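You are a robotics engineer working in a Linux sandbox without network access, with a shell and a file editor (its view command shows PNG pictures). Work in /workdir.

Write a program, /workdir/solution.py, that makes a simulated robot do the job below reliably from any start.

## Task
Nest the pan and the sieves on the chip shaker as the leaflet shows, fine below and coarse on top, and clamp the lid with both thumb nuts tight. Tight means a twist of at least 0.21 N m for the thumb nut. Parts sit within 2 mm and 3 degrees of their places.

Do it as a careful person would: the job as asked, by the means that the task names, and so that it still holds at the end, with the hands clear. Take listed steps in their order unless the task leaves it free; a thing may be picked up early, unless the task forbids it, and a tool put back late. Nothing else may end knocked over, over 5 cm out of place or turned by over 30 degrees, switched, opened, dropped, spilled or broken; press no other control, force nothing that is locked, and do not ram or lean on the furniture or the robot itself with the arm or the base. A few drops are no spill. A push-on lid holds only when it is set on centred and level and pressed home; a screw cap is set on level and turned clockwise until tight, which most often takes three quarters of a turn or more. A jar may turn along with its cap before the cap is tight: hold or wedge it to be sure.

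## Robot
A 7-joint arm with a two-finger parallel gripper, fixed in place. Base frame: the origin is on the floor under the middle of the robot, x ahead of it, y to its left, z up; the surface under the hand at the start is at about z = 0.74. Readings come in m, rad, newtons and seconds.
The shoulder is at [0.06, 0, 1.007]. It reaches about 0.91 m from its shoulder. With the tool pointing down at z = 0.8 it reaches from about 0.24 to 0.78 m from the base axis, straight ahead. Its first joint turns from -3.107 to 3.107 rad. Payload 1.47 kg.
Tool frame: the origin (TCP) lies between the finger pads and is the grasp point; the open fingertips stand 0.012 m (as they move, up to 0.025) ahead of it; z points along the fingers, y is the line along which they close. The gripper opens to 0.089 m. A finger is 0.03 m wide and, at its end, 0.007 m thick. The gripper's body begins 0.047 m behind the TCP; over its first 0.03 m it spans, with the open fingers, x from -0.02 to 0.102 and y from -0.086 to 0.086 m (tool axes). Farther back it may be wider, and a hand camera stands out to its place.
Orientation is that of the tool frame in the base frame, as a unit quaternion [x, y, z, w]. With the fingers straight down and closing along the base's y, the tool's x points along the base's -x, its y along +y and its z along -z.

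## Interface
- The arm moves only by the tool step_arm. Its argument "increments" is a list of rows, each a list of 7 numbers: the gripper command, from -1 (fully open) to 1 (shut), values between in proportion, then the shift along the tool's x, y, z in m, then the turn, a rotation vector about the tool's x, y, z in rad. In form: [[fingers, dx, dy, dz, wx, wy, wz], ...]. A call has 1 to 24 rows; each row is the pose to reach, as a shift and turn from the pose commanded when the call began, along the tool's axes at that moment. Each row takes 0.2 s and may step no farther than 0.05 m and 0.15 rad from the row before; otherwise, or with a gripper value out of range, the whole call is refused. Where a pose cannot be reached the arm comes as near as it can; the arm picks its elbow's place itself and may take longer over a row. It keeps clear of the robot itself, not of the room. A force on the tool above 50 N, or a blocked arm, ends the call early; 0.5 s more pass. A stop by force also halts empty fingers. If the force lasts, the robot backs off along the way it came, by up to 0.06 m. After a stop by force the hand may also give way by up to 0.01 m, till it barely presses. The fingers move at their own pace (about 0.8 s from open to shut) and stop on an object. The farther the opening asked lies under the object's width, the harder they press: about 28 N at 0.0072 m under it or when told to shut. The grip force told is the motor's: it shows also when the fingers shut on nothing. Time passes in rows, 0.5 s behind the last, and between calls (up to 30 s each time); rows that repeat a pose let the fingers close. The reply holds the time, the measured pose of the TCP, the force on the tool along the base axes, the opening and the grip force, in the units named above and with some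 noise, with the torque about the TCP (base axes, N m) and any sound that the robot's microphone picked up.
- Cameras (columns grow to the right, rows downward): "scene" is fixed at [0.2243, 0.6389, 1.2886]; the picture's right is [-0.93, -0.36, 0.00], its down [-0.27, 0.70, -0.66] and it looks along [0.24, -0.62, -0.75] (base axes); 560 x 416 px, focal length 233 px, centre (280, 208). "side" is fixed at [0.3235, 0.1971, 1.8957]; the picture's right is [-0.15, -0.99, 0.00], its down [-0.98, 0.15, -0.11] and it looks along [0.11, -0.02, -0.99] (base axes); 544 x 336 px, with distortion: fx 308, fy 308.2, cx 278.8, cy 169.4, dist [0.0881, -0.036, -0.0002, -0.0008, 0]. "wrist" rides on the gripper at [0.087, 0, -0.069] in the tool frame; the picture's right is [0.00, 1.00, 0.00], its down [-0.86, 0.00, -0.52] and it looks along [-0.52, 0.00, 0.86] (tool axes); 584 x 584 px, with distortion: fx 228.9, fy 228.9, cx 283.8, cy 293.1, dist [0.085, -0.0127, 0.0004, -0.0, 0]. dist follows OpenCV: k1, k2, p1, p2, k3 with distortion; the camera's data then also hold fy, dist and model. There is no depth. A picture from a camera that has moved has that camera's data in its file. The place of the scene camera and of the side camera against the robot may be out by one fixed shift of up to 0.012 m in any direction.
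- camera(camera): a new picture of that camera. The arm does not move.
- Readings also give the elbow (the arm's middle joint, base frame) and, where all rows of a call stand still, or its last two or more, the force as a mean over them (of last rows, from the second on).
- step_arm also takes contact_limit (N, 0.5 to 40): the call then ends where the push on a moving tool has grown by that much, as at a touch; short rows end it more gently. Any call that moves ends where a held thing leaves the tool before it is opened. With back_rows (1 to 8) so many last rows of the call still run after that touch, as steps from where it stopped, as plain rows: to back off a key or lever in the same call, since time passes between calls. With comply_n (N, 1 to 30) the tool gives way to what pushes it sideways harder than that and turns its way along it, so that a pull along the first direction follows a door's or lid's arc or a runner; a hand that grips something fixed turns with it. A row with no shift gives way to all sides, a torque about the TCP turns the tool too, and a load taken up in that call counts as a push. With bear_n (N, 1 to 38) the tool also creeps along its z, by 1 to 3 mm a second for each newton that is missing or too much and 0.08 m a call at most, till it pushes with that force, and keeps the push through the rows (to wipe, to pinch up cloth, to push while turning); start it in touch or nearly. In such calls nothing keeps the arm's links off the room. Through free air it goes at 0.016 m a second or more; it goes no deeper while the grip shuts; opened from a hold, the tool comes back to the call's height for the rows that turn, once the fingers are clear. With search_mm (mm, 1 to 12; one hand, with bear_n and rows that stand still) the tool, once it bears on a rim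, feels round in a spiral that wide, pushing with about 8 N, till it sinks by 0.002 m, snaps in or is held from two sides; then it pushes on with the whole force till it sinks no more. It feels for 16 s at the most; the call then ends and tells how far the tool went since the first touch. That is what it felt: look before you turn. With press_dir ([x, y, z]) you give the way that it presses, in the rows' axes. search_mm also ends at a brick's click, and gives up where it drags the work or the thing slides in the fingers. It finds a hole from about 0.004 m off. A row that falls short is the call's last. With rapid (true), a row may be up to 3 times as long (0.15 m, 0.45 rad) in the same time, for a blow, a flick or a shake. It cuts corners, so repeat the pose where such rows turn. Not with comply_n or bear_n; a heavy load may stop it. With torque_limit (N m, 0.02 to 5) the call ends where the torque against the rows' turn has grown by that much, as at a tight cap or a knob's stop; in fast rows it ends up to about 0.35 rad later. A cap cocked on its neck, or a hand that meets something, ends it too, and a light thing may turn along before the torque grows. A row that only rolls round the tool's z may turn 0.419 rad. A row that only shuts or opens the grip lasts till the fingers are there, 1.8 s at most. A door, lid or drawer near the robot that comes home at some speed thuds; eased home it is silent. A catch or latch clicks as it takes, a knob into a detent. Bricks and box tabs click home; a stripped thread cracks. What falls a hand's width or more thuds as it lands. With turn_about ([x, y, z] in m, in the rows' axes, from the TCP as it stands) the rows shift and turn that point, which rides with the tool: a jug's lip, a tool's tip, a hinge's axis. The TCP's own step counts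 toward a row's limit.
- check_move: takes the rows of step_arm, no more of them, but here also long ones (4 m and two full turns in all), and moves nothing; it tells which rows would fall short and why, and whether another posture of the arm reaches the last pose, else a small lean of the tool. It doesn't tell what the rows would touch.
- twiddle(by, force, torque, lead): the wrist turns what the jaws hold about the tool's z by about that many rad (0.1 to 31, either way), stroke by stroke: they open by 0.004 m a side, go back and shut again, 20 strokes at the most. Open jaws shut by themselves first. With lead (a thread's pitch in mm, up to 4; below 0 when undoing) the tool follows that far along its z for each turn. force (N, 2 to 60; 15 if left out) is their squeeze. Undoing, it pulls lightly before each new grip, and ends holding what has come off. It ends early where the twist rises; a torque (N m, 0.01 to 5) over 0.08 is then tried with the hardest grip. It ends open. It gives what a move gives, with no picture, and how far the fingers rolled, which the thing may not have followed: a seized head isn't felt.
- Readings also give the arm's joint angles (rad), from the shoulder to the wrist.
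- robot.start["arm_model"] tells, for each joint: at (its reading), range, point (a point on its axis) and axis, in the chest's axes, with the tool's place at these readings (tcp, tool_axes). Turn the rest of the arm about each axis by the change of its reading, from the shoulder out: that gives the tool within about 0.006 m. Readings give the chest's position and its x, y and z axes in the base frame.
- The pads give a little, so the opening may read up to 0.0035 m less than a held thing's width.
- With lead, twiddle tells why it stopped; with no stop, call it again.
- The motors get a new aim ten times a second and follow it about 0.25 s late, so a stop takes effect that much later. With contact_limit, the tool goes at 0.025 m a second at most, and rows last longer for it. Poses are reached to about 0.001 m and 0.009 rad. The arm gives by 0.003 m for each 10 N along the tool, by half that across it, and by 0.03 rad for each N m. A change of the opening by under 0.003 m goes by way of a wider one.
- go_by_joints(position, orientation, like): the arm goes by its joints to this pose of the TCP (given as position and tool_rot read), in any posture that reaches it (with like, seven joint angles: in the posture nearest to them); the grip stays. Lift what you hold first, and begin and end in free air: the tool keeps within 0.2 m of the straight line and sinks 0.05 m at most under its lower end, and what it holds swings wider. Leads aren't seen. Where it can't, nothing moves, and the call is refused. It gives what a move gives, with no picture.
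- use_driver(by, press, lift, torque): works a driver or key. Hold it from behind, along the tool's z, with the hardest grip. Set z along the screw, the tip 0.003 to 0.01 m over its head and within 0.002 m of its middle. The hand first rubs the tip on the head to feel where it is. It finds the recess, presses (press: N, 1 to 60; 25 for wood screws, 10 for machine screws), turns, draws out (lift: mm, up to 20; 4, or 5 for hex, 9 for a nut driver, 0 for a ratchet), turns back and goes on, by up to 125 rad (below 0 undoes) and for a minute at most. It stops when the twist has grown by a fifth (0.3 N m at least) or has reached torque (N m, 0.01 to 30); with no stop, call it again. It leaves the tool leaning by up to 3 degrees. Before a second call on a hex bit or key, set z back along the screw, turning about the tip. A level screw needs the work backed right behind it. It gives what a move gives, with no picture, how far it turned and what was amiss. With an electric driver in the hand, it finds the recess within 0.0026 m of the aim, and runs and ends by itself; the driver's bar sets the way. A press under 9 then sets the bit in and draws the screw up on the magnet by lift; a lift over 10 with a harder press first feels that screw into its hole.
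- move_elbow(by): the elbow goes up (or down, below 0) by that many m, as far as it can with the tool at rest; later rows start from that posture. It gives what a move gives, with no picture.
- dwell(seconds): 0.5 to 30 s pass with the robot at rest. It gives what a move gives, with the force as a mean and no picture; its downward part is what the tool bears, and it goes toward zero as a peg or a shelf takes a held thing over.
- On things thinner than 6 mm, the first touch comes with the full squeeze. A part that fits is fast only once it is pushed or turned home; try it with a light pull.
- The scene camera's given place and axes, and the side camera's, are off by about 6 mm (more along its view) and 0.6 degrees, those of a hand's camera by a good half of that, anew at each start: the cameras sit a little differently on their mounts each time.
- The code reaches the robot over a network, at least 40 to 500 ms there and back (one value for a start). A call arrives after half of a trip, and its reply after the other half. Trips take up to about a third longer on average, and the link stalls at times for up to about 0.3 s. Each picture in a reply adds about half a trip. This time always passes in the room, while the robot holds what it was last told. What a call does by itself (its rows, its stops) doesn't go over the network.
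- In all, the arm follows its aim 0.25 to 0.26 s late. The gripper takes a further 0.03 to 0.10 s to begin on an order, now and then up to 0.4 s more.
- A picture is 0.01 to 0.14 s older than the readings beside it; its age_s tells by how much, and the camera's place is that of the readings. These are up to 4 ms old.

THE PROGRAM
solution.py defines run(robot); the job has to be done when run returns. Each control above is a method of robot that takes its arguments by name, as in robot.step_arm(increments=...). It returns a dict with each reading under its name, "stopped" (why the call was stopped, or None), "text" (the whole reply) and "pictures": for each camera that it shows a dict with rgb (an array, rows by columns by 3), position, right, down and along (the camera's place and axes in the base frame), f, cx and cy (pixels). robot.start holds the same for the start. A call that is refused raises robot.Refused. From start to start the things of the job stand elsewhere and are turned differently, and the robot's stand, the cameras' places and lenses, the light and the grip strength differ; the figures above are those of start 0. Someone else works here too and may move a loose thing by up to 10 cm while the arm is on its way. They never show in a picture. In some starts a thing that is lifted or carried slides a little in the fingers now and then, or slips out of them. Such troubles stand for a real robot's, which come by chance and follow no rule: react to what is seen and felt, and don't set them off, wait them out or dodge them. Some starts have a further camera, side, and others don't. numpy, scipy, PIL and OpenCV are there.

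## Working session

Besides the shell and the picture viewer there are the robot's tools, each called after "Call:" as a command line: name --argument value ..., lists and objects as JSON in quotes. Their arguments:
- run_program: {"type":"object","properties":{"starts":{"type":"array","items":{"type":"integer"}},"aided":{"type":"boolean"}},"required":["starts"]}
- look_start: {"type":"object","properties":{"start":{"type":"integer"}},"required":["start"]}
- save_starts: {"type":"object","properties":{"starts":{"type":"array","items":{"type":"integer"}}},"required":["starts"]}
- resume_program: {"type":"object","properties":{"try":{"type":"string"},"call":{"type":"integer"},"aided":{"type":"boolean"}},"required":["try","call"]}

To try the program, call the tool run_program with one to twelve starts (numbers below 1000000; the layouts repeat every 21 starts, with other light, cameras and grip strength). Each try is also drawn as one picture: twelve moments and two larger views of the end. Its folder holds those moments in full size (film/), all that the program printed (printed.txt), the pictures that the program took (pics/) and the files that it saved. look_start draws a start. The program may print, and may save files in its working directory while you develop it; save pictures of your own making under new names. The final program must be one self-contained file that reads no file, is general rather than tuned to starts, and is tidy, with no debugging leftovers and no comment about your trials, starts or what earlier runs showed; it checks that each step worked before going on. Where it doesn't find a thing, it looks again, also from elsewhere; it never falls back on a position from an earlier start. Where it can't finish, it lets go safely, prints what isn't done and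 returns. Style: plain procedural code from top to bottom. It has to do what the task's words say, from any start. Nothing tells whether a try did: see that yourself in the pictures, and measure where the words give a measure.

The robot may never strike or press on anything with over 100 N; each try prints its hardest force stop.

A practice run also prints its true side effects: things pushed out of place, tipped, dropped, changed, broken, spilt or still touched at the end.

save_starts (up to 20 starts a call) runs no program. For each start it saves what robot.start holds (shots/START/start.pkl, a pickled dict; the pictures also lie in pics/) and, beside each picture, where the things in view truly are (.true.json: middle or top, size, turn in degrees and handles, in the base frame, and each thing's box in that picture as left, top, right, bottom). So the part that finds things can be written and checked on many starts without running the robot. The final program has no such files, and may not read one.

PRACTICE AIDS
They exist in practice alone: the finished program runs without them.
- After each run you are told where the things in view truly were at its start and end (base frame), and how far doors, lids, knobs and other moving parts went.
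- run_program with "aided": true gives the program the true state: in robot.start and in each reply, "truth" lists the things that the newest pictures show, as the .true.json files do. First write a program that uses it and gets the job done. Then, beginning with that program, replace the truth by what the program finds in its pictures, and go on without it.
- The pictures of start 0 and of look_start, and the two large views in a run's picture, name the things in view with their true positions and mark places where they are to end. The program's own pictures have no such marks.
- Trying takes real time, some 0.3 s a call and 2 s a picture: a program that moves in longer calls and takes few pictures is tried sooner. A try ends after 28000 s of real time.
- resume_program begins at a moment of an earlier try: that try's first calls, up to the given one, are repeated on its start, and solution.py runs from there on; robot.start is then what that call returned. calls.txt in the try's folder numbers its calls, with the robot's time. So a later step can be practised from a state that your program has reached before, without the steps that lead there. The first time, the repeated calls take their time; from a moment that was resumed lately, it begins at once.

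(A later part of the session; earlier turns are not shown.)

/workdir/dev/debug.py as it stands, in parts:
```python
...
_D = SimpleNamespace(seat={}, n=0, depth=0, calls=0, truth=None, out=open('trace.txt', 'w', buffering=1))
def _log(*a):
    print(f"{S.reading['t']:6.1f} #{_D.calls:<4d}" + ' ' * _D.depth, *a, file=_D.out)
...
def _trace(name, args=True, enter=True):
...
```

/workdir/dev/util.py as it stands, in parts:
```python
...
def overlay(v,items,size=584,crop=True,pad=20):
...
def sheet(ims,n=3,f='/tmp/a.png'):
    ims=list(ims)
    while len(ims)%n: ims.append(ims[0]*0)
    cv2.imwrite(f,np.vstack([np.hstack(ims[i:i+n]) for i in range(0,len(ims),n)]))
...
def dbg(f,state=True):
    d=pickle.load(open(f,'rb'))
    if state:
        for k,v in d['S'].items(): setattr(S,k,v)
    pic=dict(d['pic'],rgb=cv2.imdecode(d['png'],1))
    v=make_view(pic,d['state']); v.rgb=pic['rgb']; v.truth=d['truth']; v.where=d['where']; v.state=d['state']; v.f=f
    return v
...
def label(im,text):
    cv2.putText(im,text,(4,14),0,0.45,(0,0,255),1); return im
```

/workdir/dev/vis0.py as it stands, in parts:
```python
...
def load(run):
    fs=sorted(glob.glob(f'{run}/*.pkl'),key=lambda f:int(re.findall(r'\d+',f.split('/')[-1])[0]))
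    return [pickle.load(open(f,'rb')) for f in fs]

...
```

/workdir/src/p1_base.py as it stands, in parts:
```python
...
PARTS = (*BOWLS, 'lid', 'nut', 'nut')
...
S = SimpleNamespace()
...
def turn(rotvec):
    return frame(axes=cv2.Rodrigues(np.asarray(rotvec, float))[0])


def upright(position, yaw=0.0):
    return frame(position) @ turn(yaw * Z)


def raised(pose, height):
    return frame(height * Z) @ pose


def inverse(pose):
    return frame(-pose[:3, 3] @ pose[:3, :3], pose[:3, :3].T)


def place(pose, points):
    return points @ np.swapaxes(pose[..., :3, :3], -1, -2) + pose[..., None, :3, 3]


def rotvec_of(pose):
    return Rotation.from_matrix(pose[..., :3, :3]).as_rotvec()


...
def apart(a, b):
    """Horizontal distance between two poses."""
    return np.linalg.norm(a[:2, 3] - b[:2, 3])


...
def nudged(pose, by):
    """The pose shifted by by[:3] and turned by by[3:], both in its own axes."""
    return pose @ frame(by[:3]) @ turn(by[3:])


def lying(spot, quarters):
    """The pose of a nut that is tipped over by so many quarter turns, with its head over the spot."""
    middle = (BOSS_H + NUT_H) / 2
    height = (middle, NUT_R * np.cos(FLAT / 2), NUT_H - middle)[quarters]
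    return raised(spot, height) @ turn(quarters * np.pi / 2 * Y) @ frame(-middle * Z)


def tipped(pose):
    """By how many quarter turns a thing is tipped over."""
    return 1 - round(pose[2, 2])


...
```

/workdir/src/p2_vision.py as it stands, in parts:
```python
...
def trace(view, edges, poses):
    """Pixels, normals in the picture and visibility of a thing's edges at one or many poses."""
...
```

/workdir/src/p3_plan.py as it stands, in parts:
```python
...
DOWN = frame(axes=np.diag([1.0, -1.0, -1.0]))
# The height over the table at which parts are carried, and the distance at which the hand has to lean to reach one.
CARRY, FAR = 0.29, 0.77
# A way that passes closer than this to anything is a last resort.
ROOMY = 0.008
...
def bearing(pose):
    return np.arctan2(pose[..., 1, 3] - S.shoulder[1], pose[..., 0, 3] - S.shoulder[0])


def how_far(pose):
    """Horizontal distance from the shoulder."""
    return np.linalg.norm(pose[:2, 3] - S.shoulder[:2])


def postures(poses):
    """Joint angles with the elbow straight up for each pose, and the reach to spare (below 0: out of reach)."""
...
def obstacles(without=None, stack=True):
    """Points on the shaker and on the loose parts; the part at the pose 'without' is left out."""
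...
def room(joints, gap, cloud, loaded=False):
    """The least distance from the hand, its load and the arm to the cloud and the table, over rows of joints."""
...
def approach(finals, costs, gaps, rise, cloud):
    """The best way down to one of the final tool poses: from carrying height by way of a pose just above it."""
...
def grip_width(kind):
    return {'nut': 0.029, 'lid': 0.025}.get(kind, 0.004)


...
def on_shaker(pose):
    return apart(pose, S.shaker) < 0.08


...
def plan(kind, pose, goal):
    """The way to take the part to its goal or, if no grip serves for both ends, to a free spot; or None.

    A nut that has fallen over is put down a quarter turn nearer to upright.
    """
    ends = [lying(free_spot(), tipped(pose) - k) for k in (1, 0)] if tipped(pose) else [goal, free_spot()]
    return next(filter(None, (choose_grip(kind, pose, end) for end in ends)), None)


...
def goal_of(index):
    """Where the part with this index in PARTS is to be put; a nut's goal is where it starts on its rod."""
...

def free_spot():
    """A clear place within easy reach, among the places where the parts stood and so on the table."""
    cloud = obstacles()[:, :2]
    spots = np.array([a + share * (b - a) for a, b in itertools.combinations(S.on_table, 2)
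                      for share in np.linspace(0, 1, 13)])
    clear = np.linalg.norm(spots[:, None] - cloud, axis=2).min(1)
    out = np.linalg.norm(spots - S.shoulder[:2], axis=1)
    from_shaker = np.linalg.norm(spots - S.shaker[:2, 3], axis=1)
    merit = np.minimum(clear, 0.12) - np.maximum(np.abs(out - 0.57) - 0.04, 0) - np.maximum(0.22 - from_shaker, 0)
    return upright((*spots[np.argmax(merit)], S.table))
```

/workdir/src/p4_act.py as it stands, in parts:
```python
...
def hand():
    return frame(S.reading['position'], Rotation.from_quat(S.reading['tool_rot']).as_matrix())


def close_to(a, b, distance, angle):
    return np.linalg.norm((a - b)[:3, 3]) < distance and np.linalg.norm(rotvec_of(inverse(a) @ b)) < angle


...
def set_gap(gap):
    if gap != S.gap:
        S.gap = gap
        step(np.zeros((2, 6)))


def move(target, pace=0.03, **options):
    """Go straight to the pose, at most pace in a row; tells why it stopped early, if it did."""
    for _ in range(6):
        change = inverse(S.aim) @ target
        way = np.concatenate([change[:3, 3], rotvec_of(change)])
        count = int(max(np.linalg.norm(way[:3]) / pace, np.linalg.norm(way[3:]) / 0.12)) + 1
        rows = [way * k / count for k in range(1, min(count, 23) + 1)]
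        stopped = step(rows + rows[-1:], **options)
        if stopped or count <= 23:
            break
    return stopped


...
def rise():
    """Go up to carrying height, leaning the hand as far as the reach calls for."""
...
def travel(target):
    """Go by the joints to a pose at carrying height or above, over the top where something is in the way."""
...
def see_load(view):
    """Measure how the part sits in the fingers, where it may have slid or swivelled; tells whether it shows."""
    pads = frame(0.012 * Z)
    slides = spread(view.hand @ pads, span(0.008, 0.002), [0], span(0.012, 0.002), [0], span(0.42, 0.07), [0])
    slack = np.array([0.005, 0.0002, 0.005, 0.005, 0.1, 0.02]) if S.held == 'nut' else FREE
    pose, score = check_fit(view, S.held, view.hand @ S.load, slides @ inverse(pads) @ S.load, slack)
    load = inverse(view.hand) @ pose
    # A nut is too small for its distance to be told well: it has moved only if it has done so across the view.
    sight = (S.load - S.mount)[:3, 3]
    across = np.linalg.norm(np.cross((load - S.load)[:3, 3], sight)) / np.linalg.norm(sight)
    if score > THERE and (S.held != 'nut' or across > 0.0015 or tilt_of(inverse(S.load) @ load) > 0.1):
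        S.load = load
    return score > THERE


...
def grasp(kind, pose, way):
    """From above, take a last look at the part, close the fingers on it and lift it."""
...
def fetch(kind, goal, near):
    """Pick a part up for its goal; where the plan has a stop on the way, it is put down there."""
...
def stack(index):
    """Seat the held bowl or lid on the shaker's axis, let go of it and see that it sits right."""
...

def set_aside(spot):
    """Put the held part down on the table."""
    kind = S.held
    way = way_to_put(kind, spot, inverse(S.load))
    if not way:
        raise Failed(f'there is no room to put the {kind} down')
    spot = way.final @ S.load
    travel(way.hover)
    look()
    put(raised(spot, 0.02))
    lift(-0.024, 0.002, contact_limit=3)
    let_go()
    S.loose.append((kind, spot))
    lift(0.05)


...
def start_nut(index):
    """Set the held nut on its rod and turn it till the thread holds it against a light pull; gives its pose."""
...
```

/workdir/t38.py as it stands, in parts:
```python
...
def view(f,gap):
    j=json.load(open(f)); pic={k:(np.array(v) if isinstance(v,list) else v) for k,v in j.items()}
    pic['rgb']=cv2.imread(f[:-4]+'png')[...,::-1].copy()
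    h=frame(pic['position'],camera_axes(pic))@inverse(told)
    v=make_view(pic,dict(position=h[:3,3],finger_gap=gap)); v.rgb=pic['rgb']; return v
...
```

```bash
cd /workdir; ls dev; for f in $(ls -t dev/ex*.py | head -6); do echo "== $f"; cat $f | head -50; done; grep -ln "righting\|lying" dev/*.py t*.py
```

```text
debug.py
ex1.py
ex10.py
ex11.py
ex12.py
ex13.py
ex14.py
ex15.py
ex16.py
ex17.py
ex2.py
ex3.py
ex4.py
ex5.py
ex6.py
ex7.py
ex8.py
ex9.py
final_038.py
lib.py
replay.py
util.py
vis0.py
== dev/ex17.py

# put each nut down right beside the closed shaker first
_fit_part17 = fit_part
_done17 = set()
def fit_part(index):
    if index >= 5 and index not in _done17:
        spots = [(0.133,0),(0.133,0.05),(0.06,0.103),(0,0.103),(-0.06,0.103),(-0.133,0.04),(-0.133,-0.01),(-0.05,-0.103),(0.02,-0.103),(0.133,-0.06)]
        rng = np.random.default_rng(int(S.shaker[0, 3] * 1e5) + index)
        near = nearest('nut', goal_of(index))
        for k in rng.permutation(10):
            spot = S.shaker @ upright((*spots[k], 0))
            if min(apart(spot, p) for _, p in S.loose) > 0.08 and choose_grip('nut', near, spot):
                fetch('nut', spot, near)
                set_aside(spot)
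                print('nut put at', spots[k])
                break
        _done17.add(index)
    return _fit_part17(index)
_grasp17 = grasp
def grasp(kind, pose, way):
    if kind == 'nut': print('grasp clear', round(way.clear * 1000), 'lean', round(-way.grip[2, 0], 2))
    return _grasp17(kind, pose, way)
def clamp(): pass
== dev/ex16.py


def do_job():
    lift(max(0, S.table + 0.36 - hand()[2, 3]), 0.03)
    take_stock()
    T = list(_D.truth)
    err = []
    for kind, pose in [('shaker', S.shaker)] + S.loose:
        d = min(((pose[:2, 3] - t[1][:2]) * 1000 for t in T if kind.split()[0] in t[0]), key=np.linalg.norm)
        err.append(np.linalg.norm(d))
    print('err', np.round(err, 1), 'table', round(S.table, 4))
== dev/ex15.py

def _truth(kind):
    T = []
    for cam in S.robot.start['pictures']:
        T += S.robot.camera(camera=cam)['truth']; _D.calls += 1
    key = {'pan': 'catch pan', 'lid': 'clamp lid', 'nut': 'thumb nut'}.get(kind, kind)
    return sorted({(tuple(t['centre']), t['tilt']) for t in T if t['name'] == key})

def _drop(index, rng):
    kind = S.held
    way = way_to_put(kind, goal_of(index), inverse(S.load))
    share = rng.uniform(0.05, 0.3)
    if share:
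        change = inverse(S.aim) @ way.hover
        w = np.concatenate([change[:3, 3], rotvec_of(change)])
        n = int(max(np.linalg.norm(w[:3]) / 0.025, np.linalg.norm(w[3:]) / 0.14)) + 1
        rows = [[1.0 if k < share * n else 0.0, *(w * k / n).tolist()] for k in range(1, min(n, int(share * n) + 3, 24) + 1)]
        rows[-1][0] = 0.0
        aim = nudged(S.aim, rows[-1][1:])
    else:
        rows, aim = [[0.0] + [0.0] * 6] * 2, S.aim
    S.held = None; S.gap = FULL_GAP / 2
    command('step_arm', aim, increments=rows)
    S.loose.append((kind, upright((*(hand() @ S.load)[:2, 3], S.table))))
    S.robot.dwell(seconds=2); _D.calls += 1
    S.fallen |= kind == 'nut'
    _log('DROP', kind, round(share, 2), _truth(kind)); print('DROP', kind, round(share, 2), _truth(kind))
    return _truth(kind)


_drops = {5: 0, 6: 0}
def fit_part(index):
    fetch(PARTS[index], goal_of(index), goal_of(index))
    if index >= 5 and _drops[index] < 3:
        T = _drop(index, np.random.default_rng(int(abs(S.shaker[0, 3]) * 1e5) + index * 10 + _drops[index]))
        _drops[index] += 3 if any(t[1] > 45 for t in T) else 1
        raise Lost
    return start_nut(index) if PARTS[index] == 'nut' else stack(index)
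_trace('fit_part')
== dev/ex14.py

def _truth(kind):
    T = []
    for cam in S.robot.start['pictures']:
        T += S.robot.camera(camera=cam)['truth']; _D.calls += 1
    key = {'pan': 'catch pan', 'lid': 'clamp lid', 'nut': 'thumb nut'}.get(kind, kind)
    return sorted({(tuple(t['centre']), t['tilt']) for t in T if t['name'] == key})

def _drop(index, rng):
    kind = S.held
    way = way_to_put(kind, goal_of(index), inverse(S.load))
    share = 0 if rng.random() < 0.4 or not way else rng.uniform(0.1, 0.7)
    if share:
        change = inverse(S.aim) @ way.hover
        w = np.concatenate([change[:3, 3], rotvec_of(change)])
        n = int(max(np.linalg.norm(w[:3]) / 0.045, np.linalg.norm(w[3:]) / 0.14)) + 1
        rows = [[1.0 if k < share * n else 0.0, *(w * k / n).tolist()] for k in range(1, min(n, int(share * n) + 3, 24) + 1)]
        rows[-1][0] = 0.0
        aim = nudged(S.aim, rows[-1][1:])
    else:
        rows, aim = [[0.0] + [0.0] * 6] * 2, S.aim
    S.held = None; S.gap = FULL_GAP / 2
    command('step_arm', aim, increments=rows)
    S.loose.append((kind, upright((*(hand() @ S.load)[:2, 3], S.table))))
    S.robot.dwell(seconds=2); _D.calls += 1
    S.fallen |= kind == 'nut'
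    _log('DROP', kind, round(share, 2), _truth(kind)); print('DROP', kind, round(share, 2), _truth(kind))
    get_clear(kind)

def do_job():
    lift(max(0, S.table + 0.36 - hand()[2, 3]), 0.03)
    take_stock()
    rng = np.random.default_rng(int(abs(S.shaker[0, 3]) * 1e5))
    for index in (5, 5, 5, 5, 5, 4, 3, 2, 1, 0):
        kind = PARTS[index]
        if kind not in S.left: continue
        try:
            near = [p for k, p in S.loose if k == kind][-1] if not S.fallen else max((p for k, p in S.loose if k == kind), key=tipped)
            persist(kind, lambda: fetch(kind, goal_of(index), max((p for k, p in S.loose if k == kind), key=tipped)))
            _drop(index, rng)
            persist(kind, lambda: locate(kind, goal_of(index), S.loose[-1][1]))
            survey([kind] * S.left.count(kind)) if kind == 'nut' and len([1 for k, p in S.loose if k == 'nut']) < 2 else None
            print('  seen', [(np.round(p[:3, 3], 3).tolist(), tipped(p)) for k, p in S.loose if k == kind])
        except Failed as e:
            print('  FAILED', kind, e); _log('FAILED', kind, e)
            give_up(); rise(); S.left.remove(kind)
== dev/ex13.py

_clamp = clamp
def clamp():
    global FIRM
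    _clamp()
    FIRM = 0.72
    for nut in S.nuts[::-1] * 2: tighten(nut)
== dev/ex12.py

def nut_truth():
    r = S.robot.camera(camera='wrist')
    out = {}
    for t in r['truth']:
        if t['name'] == 'thumb nut':
            out[int(np.argmin([np.linalg.norm(np.array(t['centre'][:2]) - goal_of(k)[:2, 3]) for k in (5, 6)]))] = t['yaw']
    return out
SEAT = _D.seat; POS = {}; LAST = {}
def upd():
    for i, y in nut_truth().items():
        POS[i] = (SEAT[i] - y + 180) % 360 - 180; LAST[i] = y
    return f'({POS[0]:.0f},{POS[1]:.0f})'
def goto_nut(i):
    nut = goal_of(5 + i); nut[2, 3] = S.table + SEAT_H
    turning = turning_grip(nut); grip, high, low = turning
    if apart(hand(), nut) > 0.03:
        way = approach((upright(nut[:3, 3], high) @ grip)[None], np.zeros(1), [open_gap('nut')], 0.03, obstacles(stack=False))
        travel(way.hover); move(raised(way.final, 0.02)); move(way.final, 0.004, contact_limit=4)
    return nut, turning
def drive(i, deg, pace, limit=None, **k):
    nut, turning = goto_nut(i); grip, high, low = turning
    upd()
    start = high - (high - np.radians(LAST[i] - 15)) % FLAT
    nut = upright(nut[:3, 3], start)
    swing_to(nut[:3, 3], start, *turning); move(nut @ grip); set_gap(0)
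    t0 = twist(nut); gf = S.reading['gripper_force']
    if limit: k['torque_limit'] = limit
    turned, stopped = swing(nut[:3, 3], -np.radians(deg), pace, **k)
    t1 = twist(nut); g = S.reading['finger_gap']
    set_gap(0.044)
    print(f"nut {i} {deg} p{pace} L{limit}: t0 {t0:.2f} hand {-np.degrees(turned):.0f} {'STOP' if stopped else ''} t1 {t1:.2f} g{g*1e4-290:.0f} f{gf:.0f}", upd())
def clamp():
    print("grip", S.reading["gripper_force"])
    drive(1, 20, 0.03); drive(0, 20, 0.03, 0.15)
    drive(1, 20, 0.02, 0.15); drive(1, 12, 0.02, 0.2); drive(0, 20, 0.02, 0.2); drive(0, 12, 0.02, 0.24); drive(1, 12, 0.02, 0.24); drive(1, 12, 0.02, 0.28); drive(0, 12, 0.02, 0.28)
    drive(0, 12, 0.08); drive(0, 12, 0.08); drive(1, 12, 0.08); drive(1, 12, 0.08)
    drive(1, 22, 0.2); drive(0, 22, 0.2); drive(0, 22, 0.4); drive(1, 22, 0.4)
    drive(1, 12, 0.02, 0.22); drive(1, 12, 0.02, 0.26); drive(1, 12, 0.02, 0.3); drive(1, 12, 0.04, 0.3); drive(1, 12, 0.04, 0.35)
dev/final_038.py
t28.py
t30.py
t31.py
t32.py
```

```bash
cd /workdir; python3 - <<'E'
import re
def sub(f,a,b):
    s=open(f).read(); assert s.count(a)==1,(f,a,s.count(a)); open(f,'w').write(s.replace(a,b))
sub('src/p1_base.py','''def lying(spot, quarters):''','''def between(start, end):
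    """The nudge that takes one pose to another."""
    change = inverse(start) @ end
    return np.concatenate([change[:3, 3], rotvec_of(change)])


def lying(spot, quarters):''')
sub('src/p4_act.py','''        change = inverse(S.aim) @ target
        way = np.concatenate([change[:3, 3], rotvec_of(change)])
''','''        way = between(S.aim, target)
''')
sub('src/p4_act.py','''    load = inverse(view.hand) @ pose
''','''    load = inverse(view.hand) @ pose
    if S.held == 'lid':
        # The pads centre the knob between them more exactly than the picture tells.
        load[1, 3] = 0
''')
sub('src/p4_act.py','''def grasp(kind, pose, way):
    """From above, take a last look at the part, close the fingers on it and lift it."""''','''def grasp(kind, pose, way):
    """From above, take a last look at the part, close the fingers on it and lift it off; gives the pose to rise to."""''')
sub('src/p4_act.py','''        raise Lost
    move(way.hover)
''','''        raise Lost
    return way.hover
''')
sub('src/p4_act.py','''    grasp(kind, pose, way)
    if way.goal is not goal:''','''    top = grasp(kind, pose, way)
    # A nut rolls far if it falls, so it stays low while it is only shifted or turned over on the table.
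    if kind != 'nut' or on_shaker(way.goal) or how_far(pose) > NEAR:
        move(top)
    if way.goal is not goal:''')
sub('src/p4_act.py','''def set_aside(spot):''','''def carry_low(target):
    """Take a nut just above the table straight to this tool pose, if the way is clear; tells whether it got there."""
    if S.held == 'nut' and S.aim[2, 3] < S.table + CARRY / 2:
        poses = [nudged(S.aim, share * between(S.aim, target)) for share in np.linspace(0, 1, 30)]
        joints, spare = postures(np.array(poses))
        if spare.min() >= 0 and room(joints, grip_width('nut'), obstacles(), loaded=True) > 0.012:
            move(target, 0.02)
    return close_to(hand(), target, 0.01, 0.1)


def set_aside(spot):''')
sub('src/p4_act.py','''    spot = way.final @ S.load
    travel(way.hover)
''','''    spot = way.final @ S.load
    if not carry_low(raised(way.final, 0.055)):
        travel(way.hover)
''')
sub('src/p3_plan.py','''# The height over the table at which parts are carried, and the distance at which the hand has to lean to reach one.
CARRY, FAR = 0.29, 0.77
''','''# The height over the table at which parts are carried.
CARRY = 0.29
# Distances from the shoulder: up to which the hand can turn freely, and from which it has to lean to reach a part.
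NEAR, FAR = 0.68, 0.77
''')
sub('src/p3_plan.py','''[lying(free_spot(), tipped(pose) - k)''','''[lying(free_spot(pose), tipped(pose) - k)''')
sub('src/p3_plan.py','''def free_spot():
    """A clear place within easy reach, among the places where the parts stood and so on the table."""
    cloud = obstacles()[:, :2]
''','''def free_spot(part=None):
    """A clear place within easy reach, among the places where the parts stood and so on the table.

    Given the pose of a part that is to go there, it is the nearest such place.
    """
    cloud = obstacles(part)[:, :2]
''')
sub('src/p3_plan.py','''    return upright((*spots[np.argmax(merit)], S.table))''','''    if part is not None:
        merit -= 0.03 * np.linalg.norm(spots - part[:2, 3], axis=1)
    return upright((*spots[np.argmax(merit)], S.table))''')
E
cat > dev/ex18.py <<'E'

# practice: tip each nut over at a random place before it is fitted
def _truth():
    T = []
    for cam in S.robot.start['pictures']:
        T += S.robot.camera(camera=cam)['truth']; _D.calls += 1
    return sorted({(tuple(t['centre']), t['tilt']) for t in T if t['name'] == 'thumb nut'})

def _tip(rng):
    cloud = obstacles()
    for _ in range(200):
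        a, b = (S.on_table[k] for k in rng.permutation(len(S.on_table))[:2])
        xy = a + rng.uniform(0.15, 0.85) * (b - a)
        spot = upright((*xy, S.table))
        if not 0.42 < how_far(spot) < 0.68 or np.linalg.norm(cloud[:, :2] - xy, axis=1).min() < 0.08: continue
        final = upright((*xy, S.table + rng.uniform(0.05, 0.09)), bearing(spot) + rng.uniform(-1.2, 1.2)) @ DOWN @ turn(rng.uniform(0.9, 1.2) * Y)
        way = approach(final[None], np.zeros(1), [0.048], 0.03, cloud)
        if way and way.clear > 0.015: break
    else: return []
    travel(way.hover); move(way.final)
    S.held = None; set_gap(0.048)
    S.loose.append(('nut', spot)); S.fallen = True
    rise()
    T = _truth(); _log('DROP', T); print('DROP', [t for t in T if t[0][2] < 0.8])
    return T

_drops = {5: 0, 6: 0}
def fit_part(index):
    fetch(PARTS[index], goal_of(index), goal_of(index))
    if index >= 5 and _drops[index] < 3:
        T = _tip(np.random.default_rng(int(abs(S.shaker[0, 3]) * 1e5) + index * 10 + _drops[index]))
        _drops[index] += 3 if any(t[1] > 45 for t in T) else 1
        if not S.held: raise Lost
    return start_nut(index) if PARTS[index] == 'nut' else stack(index)
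_trace('fit_part')
_carry_low = carry_low
def carry_low(t):
    d = apart(hand(), t); r = _carry_low(t); print('  low', r, round(d, 2), 'q', np.round(S.reading['joint angles'], 1), 'elbow z', S.reading['elbow'][2]); _log('low', r); return r
def clamp(): pass
E
./build.sh dbg dev/ex18.py; awk 'length>120' src/*.py; sed -n '/^def room/,/^def leaned/p' src/p3_plan.py | head -8
```

```text
built
def room(joints, gap, cloud, loaded=False):
    """The least distance from the hand, its load and the arm to the cloud and the table, over rows of joints."""
    tools, centres, axes = arm(joints)
    boxes = hand_boxes(gap)
    least = place(tools, np.vstack([corners(box) for box in boxes[2:]]))[..., 2].min() - S.table
    if loaded:
        points = place(S.load, hull_points(S.held))
        boxes = np.concatenate([boxes, [[points.min(0), points.max(0)]]])
```

Call:
run_program --starts '[0,3,8,13,17,20]' --aided true

```text
start 0: the program ran to its end; ended at 848 s after 427 calls; force stops 0; side effects: none; picture: runs/040_start0/film.png
truly, at the start (base frame, m): chip shaker middle [0.674, 0.108, 0.844], turned 137.0 degrees; catch pan middle [0.679, -0.118, 0.761], turned -83.0 degrees; fine sieve middle [0.409, 0.519, 0.761], turned 47.0 degrees; medium sieve middle [0.64, -0.309, 0.761], turned -22.0 degrees; coarse sieve middle [0.728, 0.378, 0.761], turned -45.0 degrees; clamp lid middle [0.53, 0.349, 0.755], turned -14.0 degrees; thumb nut middle [0.493, 0.047, 0.748], turned -170.0 degrees; thumb nut middle [0.385, -0.18, 0.748], turned -145.0 degrees
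truly, at the end (base frame, m): chip shaker middle [0.674, 0.108, 0.844], turned 137.0 degrees; catch pan middle [0.673, 0.108, 0.807], turned -128.0 degrees; fine sieve middle [0.673, 0.108, 0.841], turned -26.0 degrees; medium sieve middle [0.674, 0.108, 0.875], turned 11.0 degrees; coarse sieve middle [0.674, 0.107, 0.909], turned 3.0 degrees; clamp lid middle [0.674, 0.109, 0.945], turned -42.0 degrees; thumb nut middle [0.621, 0.157, 0.944], turned 108.0 degrees; thumb nut middle [0.727, 0.059, 0.944], turned 25.0 degrees; leaflet middle [0.928, 0.174, 0.873], turned -90.0 degrees
DROP [((0.385, -0.18, 0.748), 0), ((0.462, 0.414, 0.748), 0)]
DROP [((0.413, 0.33, 0.755), 90), ((0.462, 0.414, 0.748), 0)]
  low True 0.14 q [ 0.1  1.1  0.9  1.1 -0.6  1.8  0.3] elbow z 1.1163
DROP [((0.628, -0.202, 0.748), 0)]
DROP [((0.627, -0.263, 0.748), 0)]
DROP [((0.568, -0.152, 0.748), 0)]
Done: the stack is nested and both nuts are tight.
end t 847.2 views 83 cpu 62

start 3: the program ran to its end; ended at 955 s after 561 calls; force stops 0; side effects: none; picture: runs/040_start3/film.png
truly, at the start (base frame, m): chip shaker middle [0.678, -0.291, 0.844], turned 101.0 degrees; catch pan middle [0.397, -0.44, 0.761], turned 130.0 degrees; fine sieve middle [0.635, 0.22, 0.761], turned -12.0 degrees; medium sieve middle [0.643, -0.588, 0.761], turned -147.0 degrees; coarse sieve middle [0.63, -0.011, 0.761], turned 159.0 degrees; clamp lid middle [0.354, -0.014, 0.755], turned -160.0 degrees; thumb nut middle [0.407, -0.218, 0.748], turned 36.0 degrees; thumb nut middle [0.454, -0.136, 0.748], turned 168.0 degrees
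truly, at the end (base frame, m): chip shaker middle [0.678, -0.291, 0.844], turned 101.0 degrees; catch pan middle [0.678, -0.291, 0.807], turned 112.0 degrees; fine sieve middle [0.678, -0.291, 0.841], turned -88.0 degrees; medium sieve middle [0.678, -0.291, 0.875], turned -92.0 degrees; coarse sieve middle [0.678, -0.291, 0.909], turned -161.0 degrees; clamp lid middle [0.679, -0.291, 0.945], turned -78.0 degrees; thumb nut middle [0.664, -0.221, 0.944], turned -168.0 degrees; thumb nut middle [0.693, -0.362, 0.944], turned 119.0 degrees; leaflet middle [0.89, -0.311, 0.873], turned -92.0 degrees
DROP [((0.454, -0.136, 0.748), 0), ((0.563, 0.086, 0.748), 0)]
DROP [((0.453, -0.257, 0.748), 0), ((0.563, 0.086, 0.748), 0)]
DROP [((0.482, -0.364, 0.748), 180), ((0.563, 0.086, 0.748), 0)]
  low True 0.08 q [-1.   0.9  0.2  1.1 -0.2  1.7  0.1] elbow z 1.1471
  low True 0.04 q [-0.9  0.9 -0.   1.1  0.   1.6 -0. ] elbow z 1.1493
DROP [((0.594, -0.138, 0.748), 0)]
DROP [((0.666, 0.158, 0.748), 0)]
DROP [((0.622, 0.052, 0.748), 180)]
  low True 0.02 q [-0.   0.7 -0.1  1.5  0.5  1.2  0.8] elbow z 1.2065
  low True 0.05 q [-0.2  1.   0.4  1.  -0.1  1.6  0.6] elbow z 1.1176
Done: the stack is nested and both nuts are tight.
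end t 955.2 views 102 cpu 96

start 8: the program ran to its end; ended at 753 s after 469 calls; force stops 0; side effects: none; picture: runs/040_start8/film.png
truly, at the start (base frame, m): chip shaker middle [0.383, -0.402, 0.844], turned 13.0 degrees; catch pan middle [0.641, -0.284, 0.761], turned 140.0 degrees; fine sieve middle [0.739, 0.166, 0.761], turned -25.0 degrees; medium sieve middle [0.727, -0.569, 0.761], turned -114.0 degrees; coarse sieve middle [0.683, -0.06, 0.761], turned -51.0 degrees; clamp lid middle [0.446, 0.041, 0.755], turned -100.0 degrees; thumb nut middle [0.463, -0.19, 0.748], turned 102.0 degrees; thumb nut middle [0.576, -0.146, 0.748], turned 10.0 degrees
truly, at the end (base frame, m): chip shaker middle [0.383, -0.402, 0.844], turned 13.0 degrees; catch pan middle [0.384, -0.402, 0.807], turned -162.0 degrees; fine sieve middle [0.383, -0.402, 0.841], turned -58.0 degrees; medium sieve middle [0.383, -0.402, 0.875], turned -41.0 degrees; coarse sieve middle [0.384, -0.402, 0.909], turned -97.0 degrees; clamp lid middle [0.383, -0.403, 0.945], turned -167.0 degrees; thumb nut middle [0.313, -0.418, 0.944], turned 153.0 degrees; thumb nut middle [0.453, -0.386, 0.944], turned -134.0 degrees
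DROP [((0.516, 0.034, 0.748), 0), ((0.576, -0.146, 0.748), 0)]
DROP [((0.516, 0.034, 0.748), 0), ((0.606, -0.247, 0.748), 0)]
DROP [((0.411, -0.184, 0.755), 90), ((0.516, 0.034, 0.748), 0)]
  low True 0.15 q [-0.6  0.4  0.2  1.9 -0.1  0.8 -1.2] elbow z 1.2498
  low True 0.03 q [-0.7  1.   0.5  1.  -0.4  1.7  0.1] elbow z 1.1207
DROP [((0.72, -0.064, 0.748), 0)]
DROP [((0.539, 0.011, 0.748), 0)]
DROP [((0.654, -0.075, 0.748), 0)]
Done: the stack is nested and both nuts are tight.
end t 752.4 views 91 cpu 79

start 13: the program ran to its end; ended at 850 s after 501 calls; force stops 0; side effects: none; picture: runs/040_start13/film.png
truly, at the start (base frame, m): chip shaker middle [0.498, 0.012, 0.844], turned -161.0 degrees; catch pan middle [0.726, 0.075, 0.761], turned -178.0 degrees; fine sieve middle [0.496, 0.405, 0.761], turned -74.0 degrees; medium sieve middle [0.403, -0.204, 0.761], turned -141.0 degrees; coarse sieve middle [0.721, 0.382, 0.761], turned -46.0 degrees; clamp lid middle [0.49, 0.23, 0.755], turned -82.0 degrees; thumb nut middle [0.652, -0.044, 0.748], turned 53.0 degrees; thumb nut middle [0.583, -0.294, 0.748], turned -142.0 degrees
truly, at the end (base frame, m): chip shaker middle [0.498, 0.013, 0.844], turned -161.0 degrees; catch pan middle [0.497, 0.013, 0.807], turned 172.0 degrees; fine sieve middle [0.498, 0.013, 0.841], turned -118.0 degrees; medium sieve middle [0.498, 0.014, 0.875], turned -96.0 degrees; coarse sieve middle [0.498, 0.013, 0.909], turned -93.0 degrees; clamp lid middle [0.498, 0.012, 0.945], turned -162.0 degrees; thumb nut middle [0.566, 0.035, 0.944], turned 95.0 degrees; thumb nut middle [0.43, -0.01, 0.944], turned -30.0 degrees
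DROP [((0.583, -0.294, 0.748), 0), ((0.705, 0.127, 0.748), 180)]
  low True 0.12 q [-0.2  1.   0.7  1.1 -0.1  1.4  1. ] elbow z 1.1252
  low True 0.03 q [-0.1  1.   0.5  1.2  0.   1.4  1. ] elbow z 1.1406
  low True 0.03 q [ 0.3  1.   0.3  1.  -0.7  1.6 -0.7] elbow z 1.1235
DROP [((0.552, 0.348, 0.755), 90)]
  low True 0.02 q [ 0.8  1.1 -0.6  0.9  0.8  1.8  0.4] elbow z 1.1061
Done: the stack is nested and both nuts are tight.
end t 849.6 views 97 cpu 83

start 17: the program ran to its end; ended at 401 s after 230 calls; force stops 0; side effects: none; picture: runs/040_start17/film.png
truly, at the start (base frame, m): chip shaker middle [0.567, 0.084, 0.844], turned -86.0 degrees; catch pan middle [0.402, 0.113, 0.761], turned -148.0 degrees; fine sieve middle [0.782, 0.343, 0.761], turned 24.0 degrees; medium sieve middle [0.636, -0.294, 0.761], turned -146.0 degrees; coarse sieve middle [0.726, 0.112, 0.761], turned -66.0 degrees; clamp lid middle [0.463, 0.299, 0.755], turned 17.0 degrees; thumb nut middle [0.702, -0.064, 0.748], turned -18.0 degrees; thumb nut middle [0.486, -0.185, 0.748], turned -66.0 degrees
truly, at the end (base frame, m): chip shaker middle [0.567, 0.084, 0.844], turned -86.0 degrees; catch pan middle [0.567, 0.084, 0.807], turned -66.0 degrees; fine sieve middle [0.567, 0.084, 0.841], turned 12.0 degrees; medium sieve middle [0.568, 0.084, 0.875], turned -156.0 degrees; coarse sieve middle [0.568, 0.084, 0.909], turned -50.0 degrees; clamp lid middle [0.568, 0.084, 0.945], turned -86.0 degrees; thumb nut middle [0.585, 0.202, 0.755], turned 56.0 degrees; thumb nut middle [0.572, 0.012, 0.944], turned 93.0 degrees
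DROP [((0.486, -0.185, 0.748), 0), ((0.585, 0.202, 0.755), 90)]
Stopped: the nut cannot be reached with a grip that is clear of the other things. Not done: fitting the nut, clamping the lid.
end t 401.3 views 48 cpu 57

start 20: the program ran to its end; ended at 965 s after 470 calls; force stops 0; side effects: none; picture: runs/040_start20/film.png
truly, at the start (base frame, m): chip shaker middle [0.571, 0.042, 0.844], turned -13.0 degrees; catch pan middle [0.661, -0.213, 0.761], turned 137.0 degrees; fine sieve middle [0.556, 0.241, 0.761], turned -101.0 degrees; medium sieve middle [0.42, -0.18, 0.761], turned 104.0 degrees; coarse sieve middle [0.665, 0.382, 0.761], turned 160.0 degrees; clamp lid middle [0.351, 0.32, 0.755], turned -83.0 degrees; thumb nut middle [0.737, 0.111, 0.748], turned -169.0 degrees; thumb nut middle [0.421, 0.122, 0.748], turned 178.0 degrees
truly, at the end (base frame, m): chip shaker middle [0.571, 0.042, 0.844], turned -13.0 degrees; catch pan middle [0.57, 0.042, 0.807], turned 124.0 degrees; fine sieve middle [0.571, 0.042, 0.841], turned -147.0 degrees; medium sieve middle [0.572, 0.042, 0.875], turned 137.0 degrees; coarse sieve middle [0.572, 0.042, 0.909], turned 117.0 degrees; clamp lid middle [0.572, 0.042, 0.945], turned -13.0 degrees; thumb nut middle [0.641, 0.025, 0.944], turned -146.0 degrees; thumb nut middle [0.784, -0.044, 0.748], turned -47.0 degrees; leaflet middle [0.899, -0.003, 0.873], turned -88.0 degrees
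DROP [((0.421, 0.122, 0.748), 0), ((0.724, -0.157, 0.755), 90)]
  low True 0.11 q [-0.   0.6 -0.4  1.6  0.3  0.9  1.2] elbow z 1.2126
  low True 0.04 q [ 0.1  1.1 -0.6  1.   0.1  1.5 -1. ] elbow z 1.1059
  low True 0.09 q [-0.1  0.8  0.6  1.5  0.1  1.2  1. ] elbow z 1.1776
  low True 0.03 q [ 0.4  1.   0.4  1.  -0.6  1.7 -0.4] elbow z 1.121
DROP [((0.58, 0.195, 0.748), 0)]
DROP [((0.65, 0.182, 0.748), 0)]
Stopped: the nut could not be brought to its place. Not done: fitting the nut, clamping the lid.
end t 965.1 views 105 cpu 97
```

```bash
cd /workdir; grep -nE "DROP|> fit_part|> grasp|> set_aside|low|! |heard|> survey|< plan" runs/040_start20/trace.txt | awk -F: '$1>300' | cut -c1-190 | tail -62; echo; tail -22 runs/040_start17/trace.txt | cut -c1-200
```

```text
668: 674.5 #332     < plan [nut, <0.5751 0.2653 0.7384 y-110.0 t0.0>, <0.5014 0.0594 0.9419 y-13.6 t0.0>] = way(<0.5751 0.2653 0.7671 y40.0 t0.0 v> c0.023)
677: 680.4 #336    < plan [nut, <0.5752 0.2684 0.7384 y3.4 t0.0>, <0.5014 0.0594 0.9419 y-13.6 t0.0>] = way(<0.5752 0.2684 0.7671 y33.4 t0.0 v> c0.023)
678: 680.4 #336    > grasp [nut, <0.5752 0.2684 0.7384 y3.4 t0.0>, way(<0.5752 0.2684 0.7671 y33.4 t0.0 v> c0.023)]
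697: 710.9 #353   DROP [((0.58, 0.195, 0.748), 0), ((0.641, 0.025, 0.944), 0)]
698: 710.9 #353  ! fit_part Lost()
700: 710.9 #353  > fit_part [6]
704: 710.9 #353     < plan [nut, <0.5483 0.2138 0.7384 y0.0 t0.0>, <0.5014 0.0594 0.9419 y-13.6 t0.0>] = way(<0.5483 0.2138 0.7671 y30.0 t0.0 v> c0.023)
709: 716.0 #355     < plan [nut, <0.5800 0.1955 0.7384 y-1.0 t0.0>, <0.5014 0.0594 0.9419 y-13.6 t0.0>] = way(<0.5800 0.1955 0.7671 y29.0 t0.0 v> c0.023)
718: 722.9 #359    < plan [nut, <0.5786 0.1949 0.7384 y2.7 t0.0>, <0.5014 0.0594 0.9419 y-13.6 t0.0>] = way(<0.5786 0.1949 0.7671 y32.7 t0.0 v> c0.022)
719: 722.9 #359    > grasp [nut, <0.5786 0.1949 0.7384 y2.7 t0.0>, way(<0.5786 0.1949 0.7671 y32.7 t0.0 v> c0.022)]
738: 754.0 #376   DROP [((0.641, 0.025, 0.944), 0), ((0.65, 0.182, 0.748), 0)]
739: 754.0 #376  ! fit_part Lost()
741: 754.0 #376  > fit_part [6]
745: 754.0 #376     < plan [nut, <0.6182 0.1974 0.7384 y0.0 t0.0>, <0.5014 0.0594 0.9419 y-13.6 t0.0>] = way(<0.6182 0.1974 0.7671 y30.0 t0.0 v> c0.023)
750: 759.4 #378     < plan [nut, <0.6504 0.1825 0.7384 y12.1 t0.0>, <0.5014 0.0594 0.9419 y-13.6 t0.0>] = way(<0.6504 0.1825 0.7671 y12.1 t0.0 v> c0.021)
759: 766.3 #382    < plan [nut, <0.6501 0.1827 0.7384 y10.1 t0.0>, <0.5014 0.0594 0.9419 y-13.6 t0.0>] = way(<0.6501 0.1827 0.7671 y10.1 t0.0 v> c0.021)
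760: 766.3 #382    > grasp [nut, <0.6501 0.1827 0.7384 y10.1 t0.0>, way(<0.6501 0.1827 0.7671 y10.1 t0.0 v> c0.021)]
776: 792.4 #394   step 9  <0.5850 -0.2040 0.8649 y44.7 t57.9 v> e [-2.3, -0.7, 58.6] F [-0.7, 0.1, -1.0] M [-0.01, -0.03, -0.04] g 0.0001 stopped in row 8: the held thing left the tool; th h
777: 792.4 #394  ! fit_part Lost()
781: 796.5 #396  > fit_part [6]
785: 796.5 #396     < plan [nut, <0.6033 -0.1856 0.7384 y0.0 t0.0>, <0.5014 0.0594 0.9419 y-13.6 t0.0>] = way(<0.6033 -0.1856 0.7671 y-30.0 t0.0 v> c0.023)
790: 800.3 #398     < plan [nut, <0.7847 -0.0434 0.7384 y-0.6 t0.0>, <0.5014 0.0594 0.9419 y-13.6 t0.0>] = way(<0.7841 -0.0433 0.7685 y-0.6 t5.7 v> c0.023)
799: 808.0 #402    < plan [nut, <0.7833 -0.0436 0.7544 y176.0 t0.0 v>, <0.5014 0.0594 0.9419 y-13.6 t0.0>] = way(<0.7755 -0.0552 0.7662 y56.0 t60.2 v> c0.011)
800: 808.0 #402    > grasp [nut, <0.7833 -0.0436 0.7544 y176.0 t0.0 v>, way(<0.7755 -0.0552 0.7662 y56.0 t60.2 v> c0.011)]
809: 824.4 #409    ! grasp Lost()
810: 824.4 #409   ! fetch Lost()
811: 824.4 #409  ! fit_part Lost()
814: 827.2 #410  > fit_part [6]
818: 827.2 #410     < plan [nut, <0.7833 -0.0436 0.7384 y-4.0 t0.0>, <0.5014 0.0594 0.9419 y-13.6 t0.0>] = way(<0.7828 -0.0436 0.7685 y-4.0 t5.7 v> c0.023)
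827: 834.6 #414    < plan [nut, <0.7831 -0.0436 0.7544 y-178.5 t0.0 v>, <0.5014 0.0594 0.9419 y-13.6 t0.0>] = way(<0.7764 -0.0559 0.7662 y61.5 t60.2 v> c0.011)
828: 834.6 #414    > grasp [nut, <0.7831 -0.0436 0.7544 y-178.5 t0.0 v>, way(<0.7764 -0.0559 0.7662 y61.5 t60.2 v> c0.011)]
837: 851.9 #421    ! grasp Lost()
838: 851.9 #421   ! fetch Lost()
839: 851.9 #421  ! fit_part Lost()
842: 854.9 #422  > fit_part [6]
846: 854.9 #422     < plan [nut, <0.7831 -0.0436 0.7384 y1.5 t0.0>, <0.5014 0.0594 0.9419 y-13.6 t0.0>] = way(<0.7826 -0.0436 0.7685 y1.5 t5.7 v> c0.023)
855: 862.6 #426    < plan [nut, <0.7837 -0.0433 0.7544 y179.0 t0.0 v>, <0.5014 0.0594 0.9419 y-13.6 t0.0>] = way(<0.7765 -0.0554 0.7662 y59.0 t60.2 v> c0.011)
856: 862.6 #426    > grasp [nut, <0.7837 -0.0433 0.7544 y179.0 t0.0 v>, way(<0.7765 -0.0554 0.7662 y59.0 t60.2 v> c0.011)]
865: 879.5 #433    ! grasp Lost()
866: 879.5 #433   ! fetch Lost()
867: 879.5 #433  ! fit_part Lost()
870: 882.5 #434  > fit_part [6]
874: 882.5 #434     < plan [nut, <0.7837 -0.0433 0.7384 y-1.0 t0.0>, <0.5014 0.0594 0.9419 y-13.6 t0.0>] = way(<0.7832 -0.0433 0.7685 y-1.0 t5.7 v> c0.023)
883: 890.1 #438    < plan [nut, <0.7836 -0.0431 0.7544 y178.8 t0.0 v>, <0.5014 0.0594 0.9419 y-13.6 t0.0>] = way(<0.7763 -0.0551 0.7662 y58.8 t60.2 v> c0.011)
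884: 890.1 #438    > grasp [nut, <0.7836 -0.0431 0.7544 y178.8 t0.0 v>, way(<0.7763 -0.0551 0.7662 y58.8 t60.2 v> c0.011)]
893: 907.1 #445    ! grasp Lost()
894: 907.1 #445   ! fetch Lost()
895: 907.1 #445  ! fit_part Lost()
898: 910.0 #446  > fit_part [6]
902: 910.0 #446     < plan [nut, <0.7836 -0.0431 0.7384 y-1.2 t0.0>, <0.5014 0.0594 0.9419 y-13.6 t0.0>] = way(<0.7830 -0.0431 0.7685 y-1.2 t5.7 v> c0.023)
911: 917.5 #450    < plan [nut, <0.7833 -0.0434 0.7544 y175.6 t0.0 v>, <0.5014 0.0594 0.9419 y-13.6 t0.0>] = way(<0.7754 -0.0549 0.7662 y55.6 t60.2 v> c0.011)
912: 917.5 #450    > grasp [nut, <0.7833 -0.0434 0.7544 y175.6 t0.0 v>, way(<0.7754 -0.0549 0.7662 y55.6 t60.2 v> c0.011)]
921: 934.8 #457    ! grasp Lost()
922: 934.8 #457   ! fetch Lost()
923: 934.8 #457  ! fit_part Lost()
926: 937.7 #458  > fit_part [6]
930: 937.7 #458     < plan [nut, <0.7833 -0.0434 0.7384 y-4.4 t0.0>, <0.5014 0.0594 0.9419 y-13.6 t0.0>] = way(<0.7828 -0.0433 0.7685 y-4.4 t5.7 v> c0.023)
939: 945.2 #462    < plan [nut, <0.7837 -0.0435 0.7544 y174.4 t0.0 v>, <0.5014 0.0594 0.9419 y-13.6 t0.0>] = way(<0.7756 -0.0549 0.7662 y54.4 t60.2 v> c0.011)
940: 945.2 #462    > grasp [nut, <0.7837 -0.0435 0.7544 y174.4 t0.0 v>, way(<0.7756 -0.0549 0.7662 y54.4 t60.2 v> c0.011)]
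949: 962.2 #469    ! grasp Lost()
950: 962.2 #469   ! fetch Lost()
951: 962.2 #469  ! fit_part Lost()

 373.9 #224  > fit_part [6]
 373.9 #224   > fetch [nut, <0.5626 0.1558 0.9426 y-86.2 t0.0>, <0.5626 0.1558 0.9426 y-86.2 t0.0>]
 373.9 #224    > locate [nut, <0.5626 0.1558 0.9426 y-86.2 t0.0>, <0.5626 0.1558 0.9426 y-86.2 t0.0>]
 373.9 #224      < choose_grip [nut, <0.5987 0.3178 0.7391 y0.0 t0.0>, <0.5626 0.1558 0.9426 y-86.2 t0.0>] = way(<0.5987 0.3178 0.7679 y30.0 t0.0 v> c0.023)
 373.9 #224     < plan [nut, <0.5987 0.3178 0.7391 y0.0 t0.0>, <0.5626 0.1558 0.9426 y-86.2 t0.0>] = way(<0.5987 0.3178 0.7679 y30.0 t0.0 v> c0.023)
 375.6 #225     step 4  <0.5715 0.0131 1.0286 y-71.0 t0.2 v> e [-0.7, 1.0, -0.5] F [-0.4, -0.1, 0.1] M [-0.03, -0.03, -0.03] g 0.0444  
 377.8 #226     go_b 0  <0.5985 0.3181 1.0291 y30.0 t0.1 v> e [-0.2, 0.3, -0.0] F [0.4, 0.6, 0.4] M [0.0, 0.0, 0.0] g 0.0444  
 377.8 #227     look 46  thumb nut[0.572, 0.012, 0.944]y93.0t0
 377.8 #227     < note_parts  = [[nut, <0.5782 0.2060 0.7536 y-34.8 t90.0>]]
 377.8 #227      < choose_grip [nut, <0.5872 0.1997 0.7391 y-34.8 t0.0>, <0.5626 0.1558 0.9426 y-86.2 t0.0>] = None
 377.8 #227      < choose_grip [nut, <0.5872 0.1997 0.7391 y-34.8 t0.0>, <0.5781 -0.1924 0.7391 y0.0 t0.0>] = None
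 377.8 #227     < plan [nut, <0.5872 0.1997 0.7391 y-34.8 t0.0>, <0.5626 0.1558 0.9426 y-86.2 t0.0>] = None
 387.7 #228     go_b 0  <0.5785 0.2055 1.0696 y21.7 t11.7 v> e [0.3, -0.5, 0.5] F [-1.5, -0.1, -0.6] M [0.04, -0.02, 0.0] g 0.0444  
 387.7 #229     look 47 
 387.7 #229     < note_parts  = [[nut, <0.5788 0.2067 0.7536 y-34.7 t90.0>]]
 387.7 #229    < locate  = <0.5788 0.2067 0.7536 y-34.7 t90.0>
 387.7 #229     < choose_grip [nut, <0.5788 0.2067 0.7536 y-34.7 t90.0>, <0.5699 0.3139 0.7391 y0.0 t0.0>] = None
 387.7 #229     < choose_grip [nut, <0.5788 0.2067 0.7536 y-34.7 t90.0>, <0.5589 0.3139 0.7536 y0.0 t90.0>] = None
 387.7 #229    < plan [nut, <0.5788 0.2067 0.7536 y-34.7 t90.0>, <0.5626 0.1558 0.9426 y-86.2 t0.0>] = None
 387.7 #229   ! fetch Failed('the nut cannot be reached with a grip that is clear of the other things')
 387.7 #229  ! fit_part Failed('the nut cannot be reached with a grip that is clear of the other things')
 401.3 #230  step 2  <0.5784 0.2057 1.0693 y21.8 t11.7 v> e [0.2, -0.3, 0.2] F [-0.8, -0.5, 0.3] M [0.01, 0.0, 0.0] g 0.0483  mean force: [0.34, -0.11, 0.26]
```

```bash
cd /workdir; sed -n 795,812p runs/040_start20/trace.txt | cut -c1-230; cat > t56.py <<'E'
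exec(open('dev/util.py').read())
import re
L=open('runs/040_start20/trace.txt').read().split('\n')
ns=[int(re.search(r'look (\d+)',l)[1]) for l in L[788:812] if ' look ' in l]
ims=[]
for n in ns[-3:]:
    v=dbg(f'runs/040_start20/v{n:03d}.pkl')
    pose=lying(upright((0.7833,-0.0436,S.table)),2) if not S.held else v.hand@S.load
    ims.append(label(overlay(v,[('nut',pose)],size=450,pad=40),f'{n} {v.where[-3]}'))
v=dbg('runs/040_start17/v047.pkl'); ims.append(label(overlay(v,[('nut',S.loose[-1][1])],size=450,pad=70),'17'))
sheet(ims,4)
E
python3 t56.py
```

```text
 808.0 #402     look 88 
 808.0 #402     < note_parts  = [[nut, <0.7833 -0.0436 0.7544 y176.0 t0.0 v>]]
 808.0 #402    < locate  = <0.7833 -0.0436 0.7544 y176.0 t0.0 v>
 808.0 #402     < choose_grip [nut, <0.7833 -0.0436 0.7544 y176.0 t0.0 v>, <0.6239 -0.1690 0.7529 y0.0 t90.0>] = way(<0.7755 -0.0552 0.7662 y56.0 t60.2 v> c0.011)
 808.0 #402    < plan [nut, <0.7833 -0.0436 0.7544 y176.0 t0.0 v>, <0.5014 0.0594 0.9419 y-13.6 t0.0>] = way(<0.7755 -0.0552 0.7662 y56.0 t60.2 v> c0.011)
 808.0 #402    > grasp [nut, <0.7833 -0.0436 0.7544 y176.0 t0.0 v>, way(<0.7755 -0.0552 0.7662 y56.0 t60.2 v> c0.011)]
 812.4 #403     step 4  <0.7838 -0.0428 0.8687 y-0.6 t5.8 v> e [-0.3, 0.5, 0.2] F [-0.4, 0.3, 0.4] M [0.01, -0.02, 0.02] g 0.0481  
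 814.7 #404     step 7  <0.7834 -0.0428 1.0286 y-0.6 t15.1 v> e [-0.7, 0.5, 0.2] F [0.4, -0.4, 0.5] M [0.03, -0.01, 0.03] g 0.0481  
 817.7 #405     go_b 0  <0.7756 -0.0549 1.0283 y56.0 t60.3 v> e [0.1, 0.3, -0.1] F [-0.3, -0.6, -0.5] M [0.03, 0.01, -0.01] g 0.0481  
 820.2 #406     step 8  <0.7756 -0.0552 0.8207 y56.0 t60.2 v> e [0.1, 0.0, -0.5] F [-0.3, 1.0, 0.9] M [0.0, 0.02, -0.01] g 0.0481  
 820.2 #407     look 89 
 820.2 #407     < best_fit  = [<0.7843 -0.0428 0.7544 y179.3 t0.0 v>, 0.6372]
 822.2 #408     step 2  <0.7765 -0.0550 0.7990 y59.3 t60.2 v> e [-0.6, -0.2, -2.2] F [0.2, 1.2, -1.1] M [0.04, -0.02, -0.03] g 0.0481  
 824.4 #409     step 8 {'contact_limit': 4} <0.7777 -0.0543 0.7822 y59.3 t60.2 v> e [0.6, 0.5, 16.0] F [-1.8, 0.1, 1.7] M [-0.03, 0.04, -0.02] g 0.0475 stopped in row 6: the force on the tool changed by 
 824.4 #409    ! grasp Lost()
 824.4 #409   ! fetch Lost()
 824.4 #409  ! fit_part Lost()
 824.4 #409  > get_clear [nut]
```

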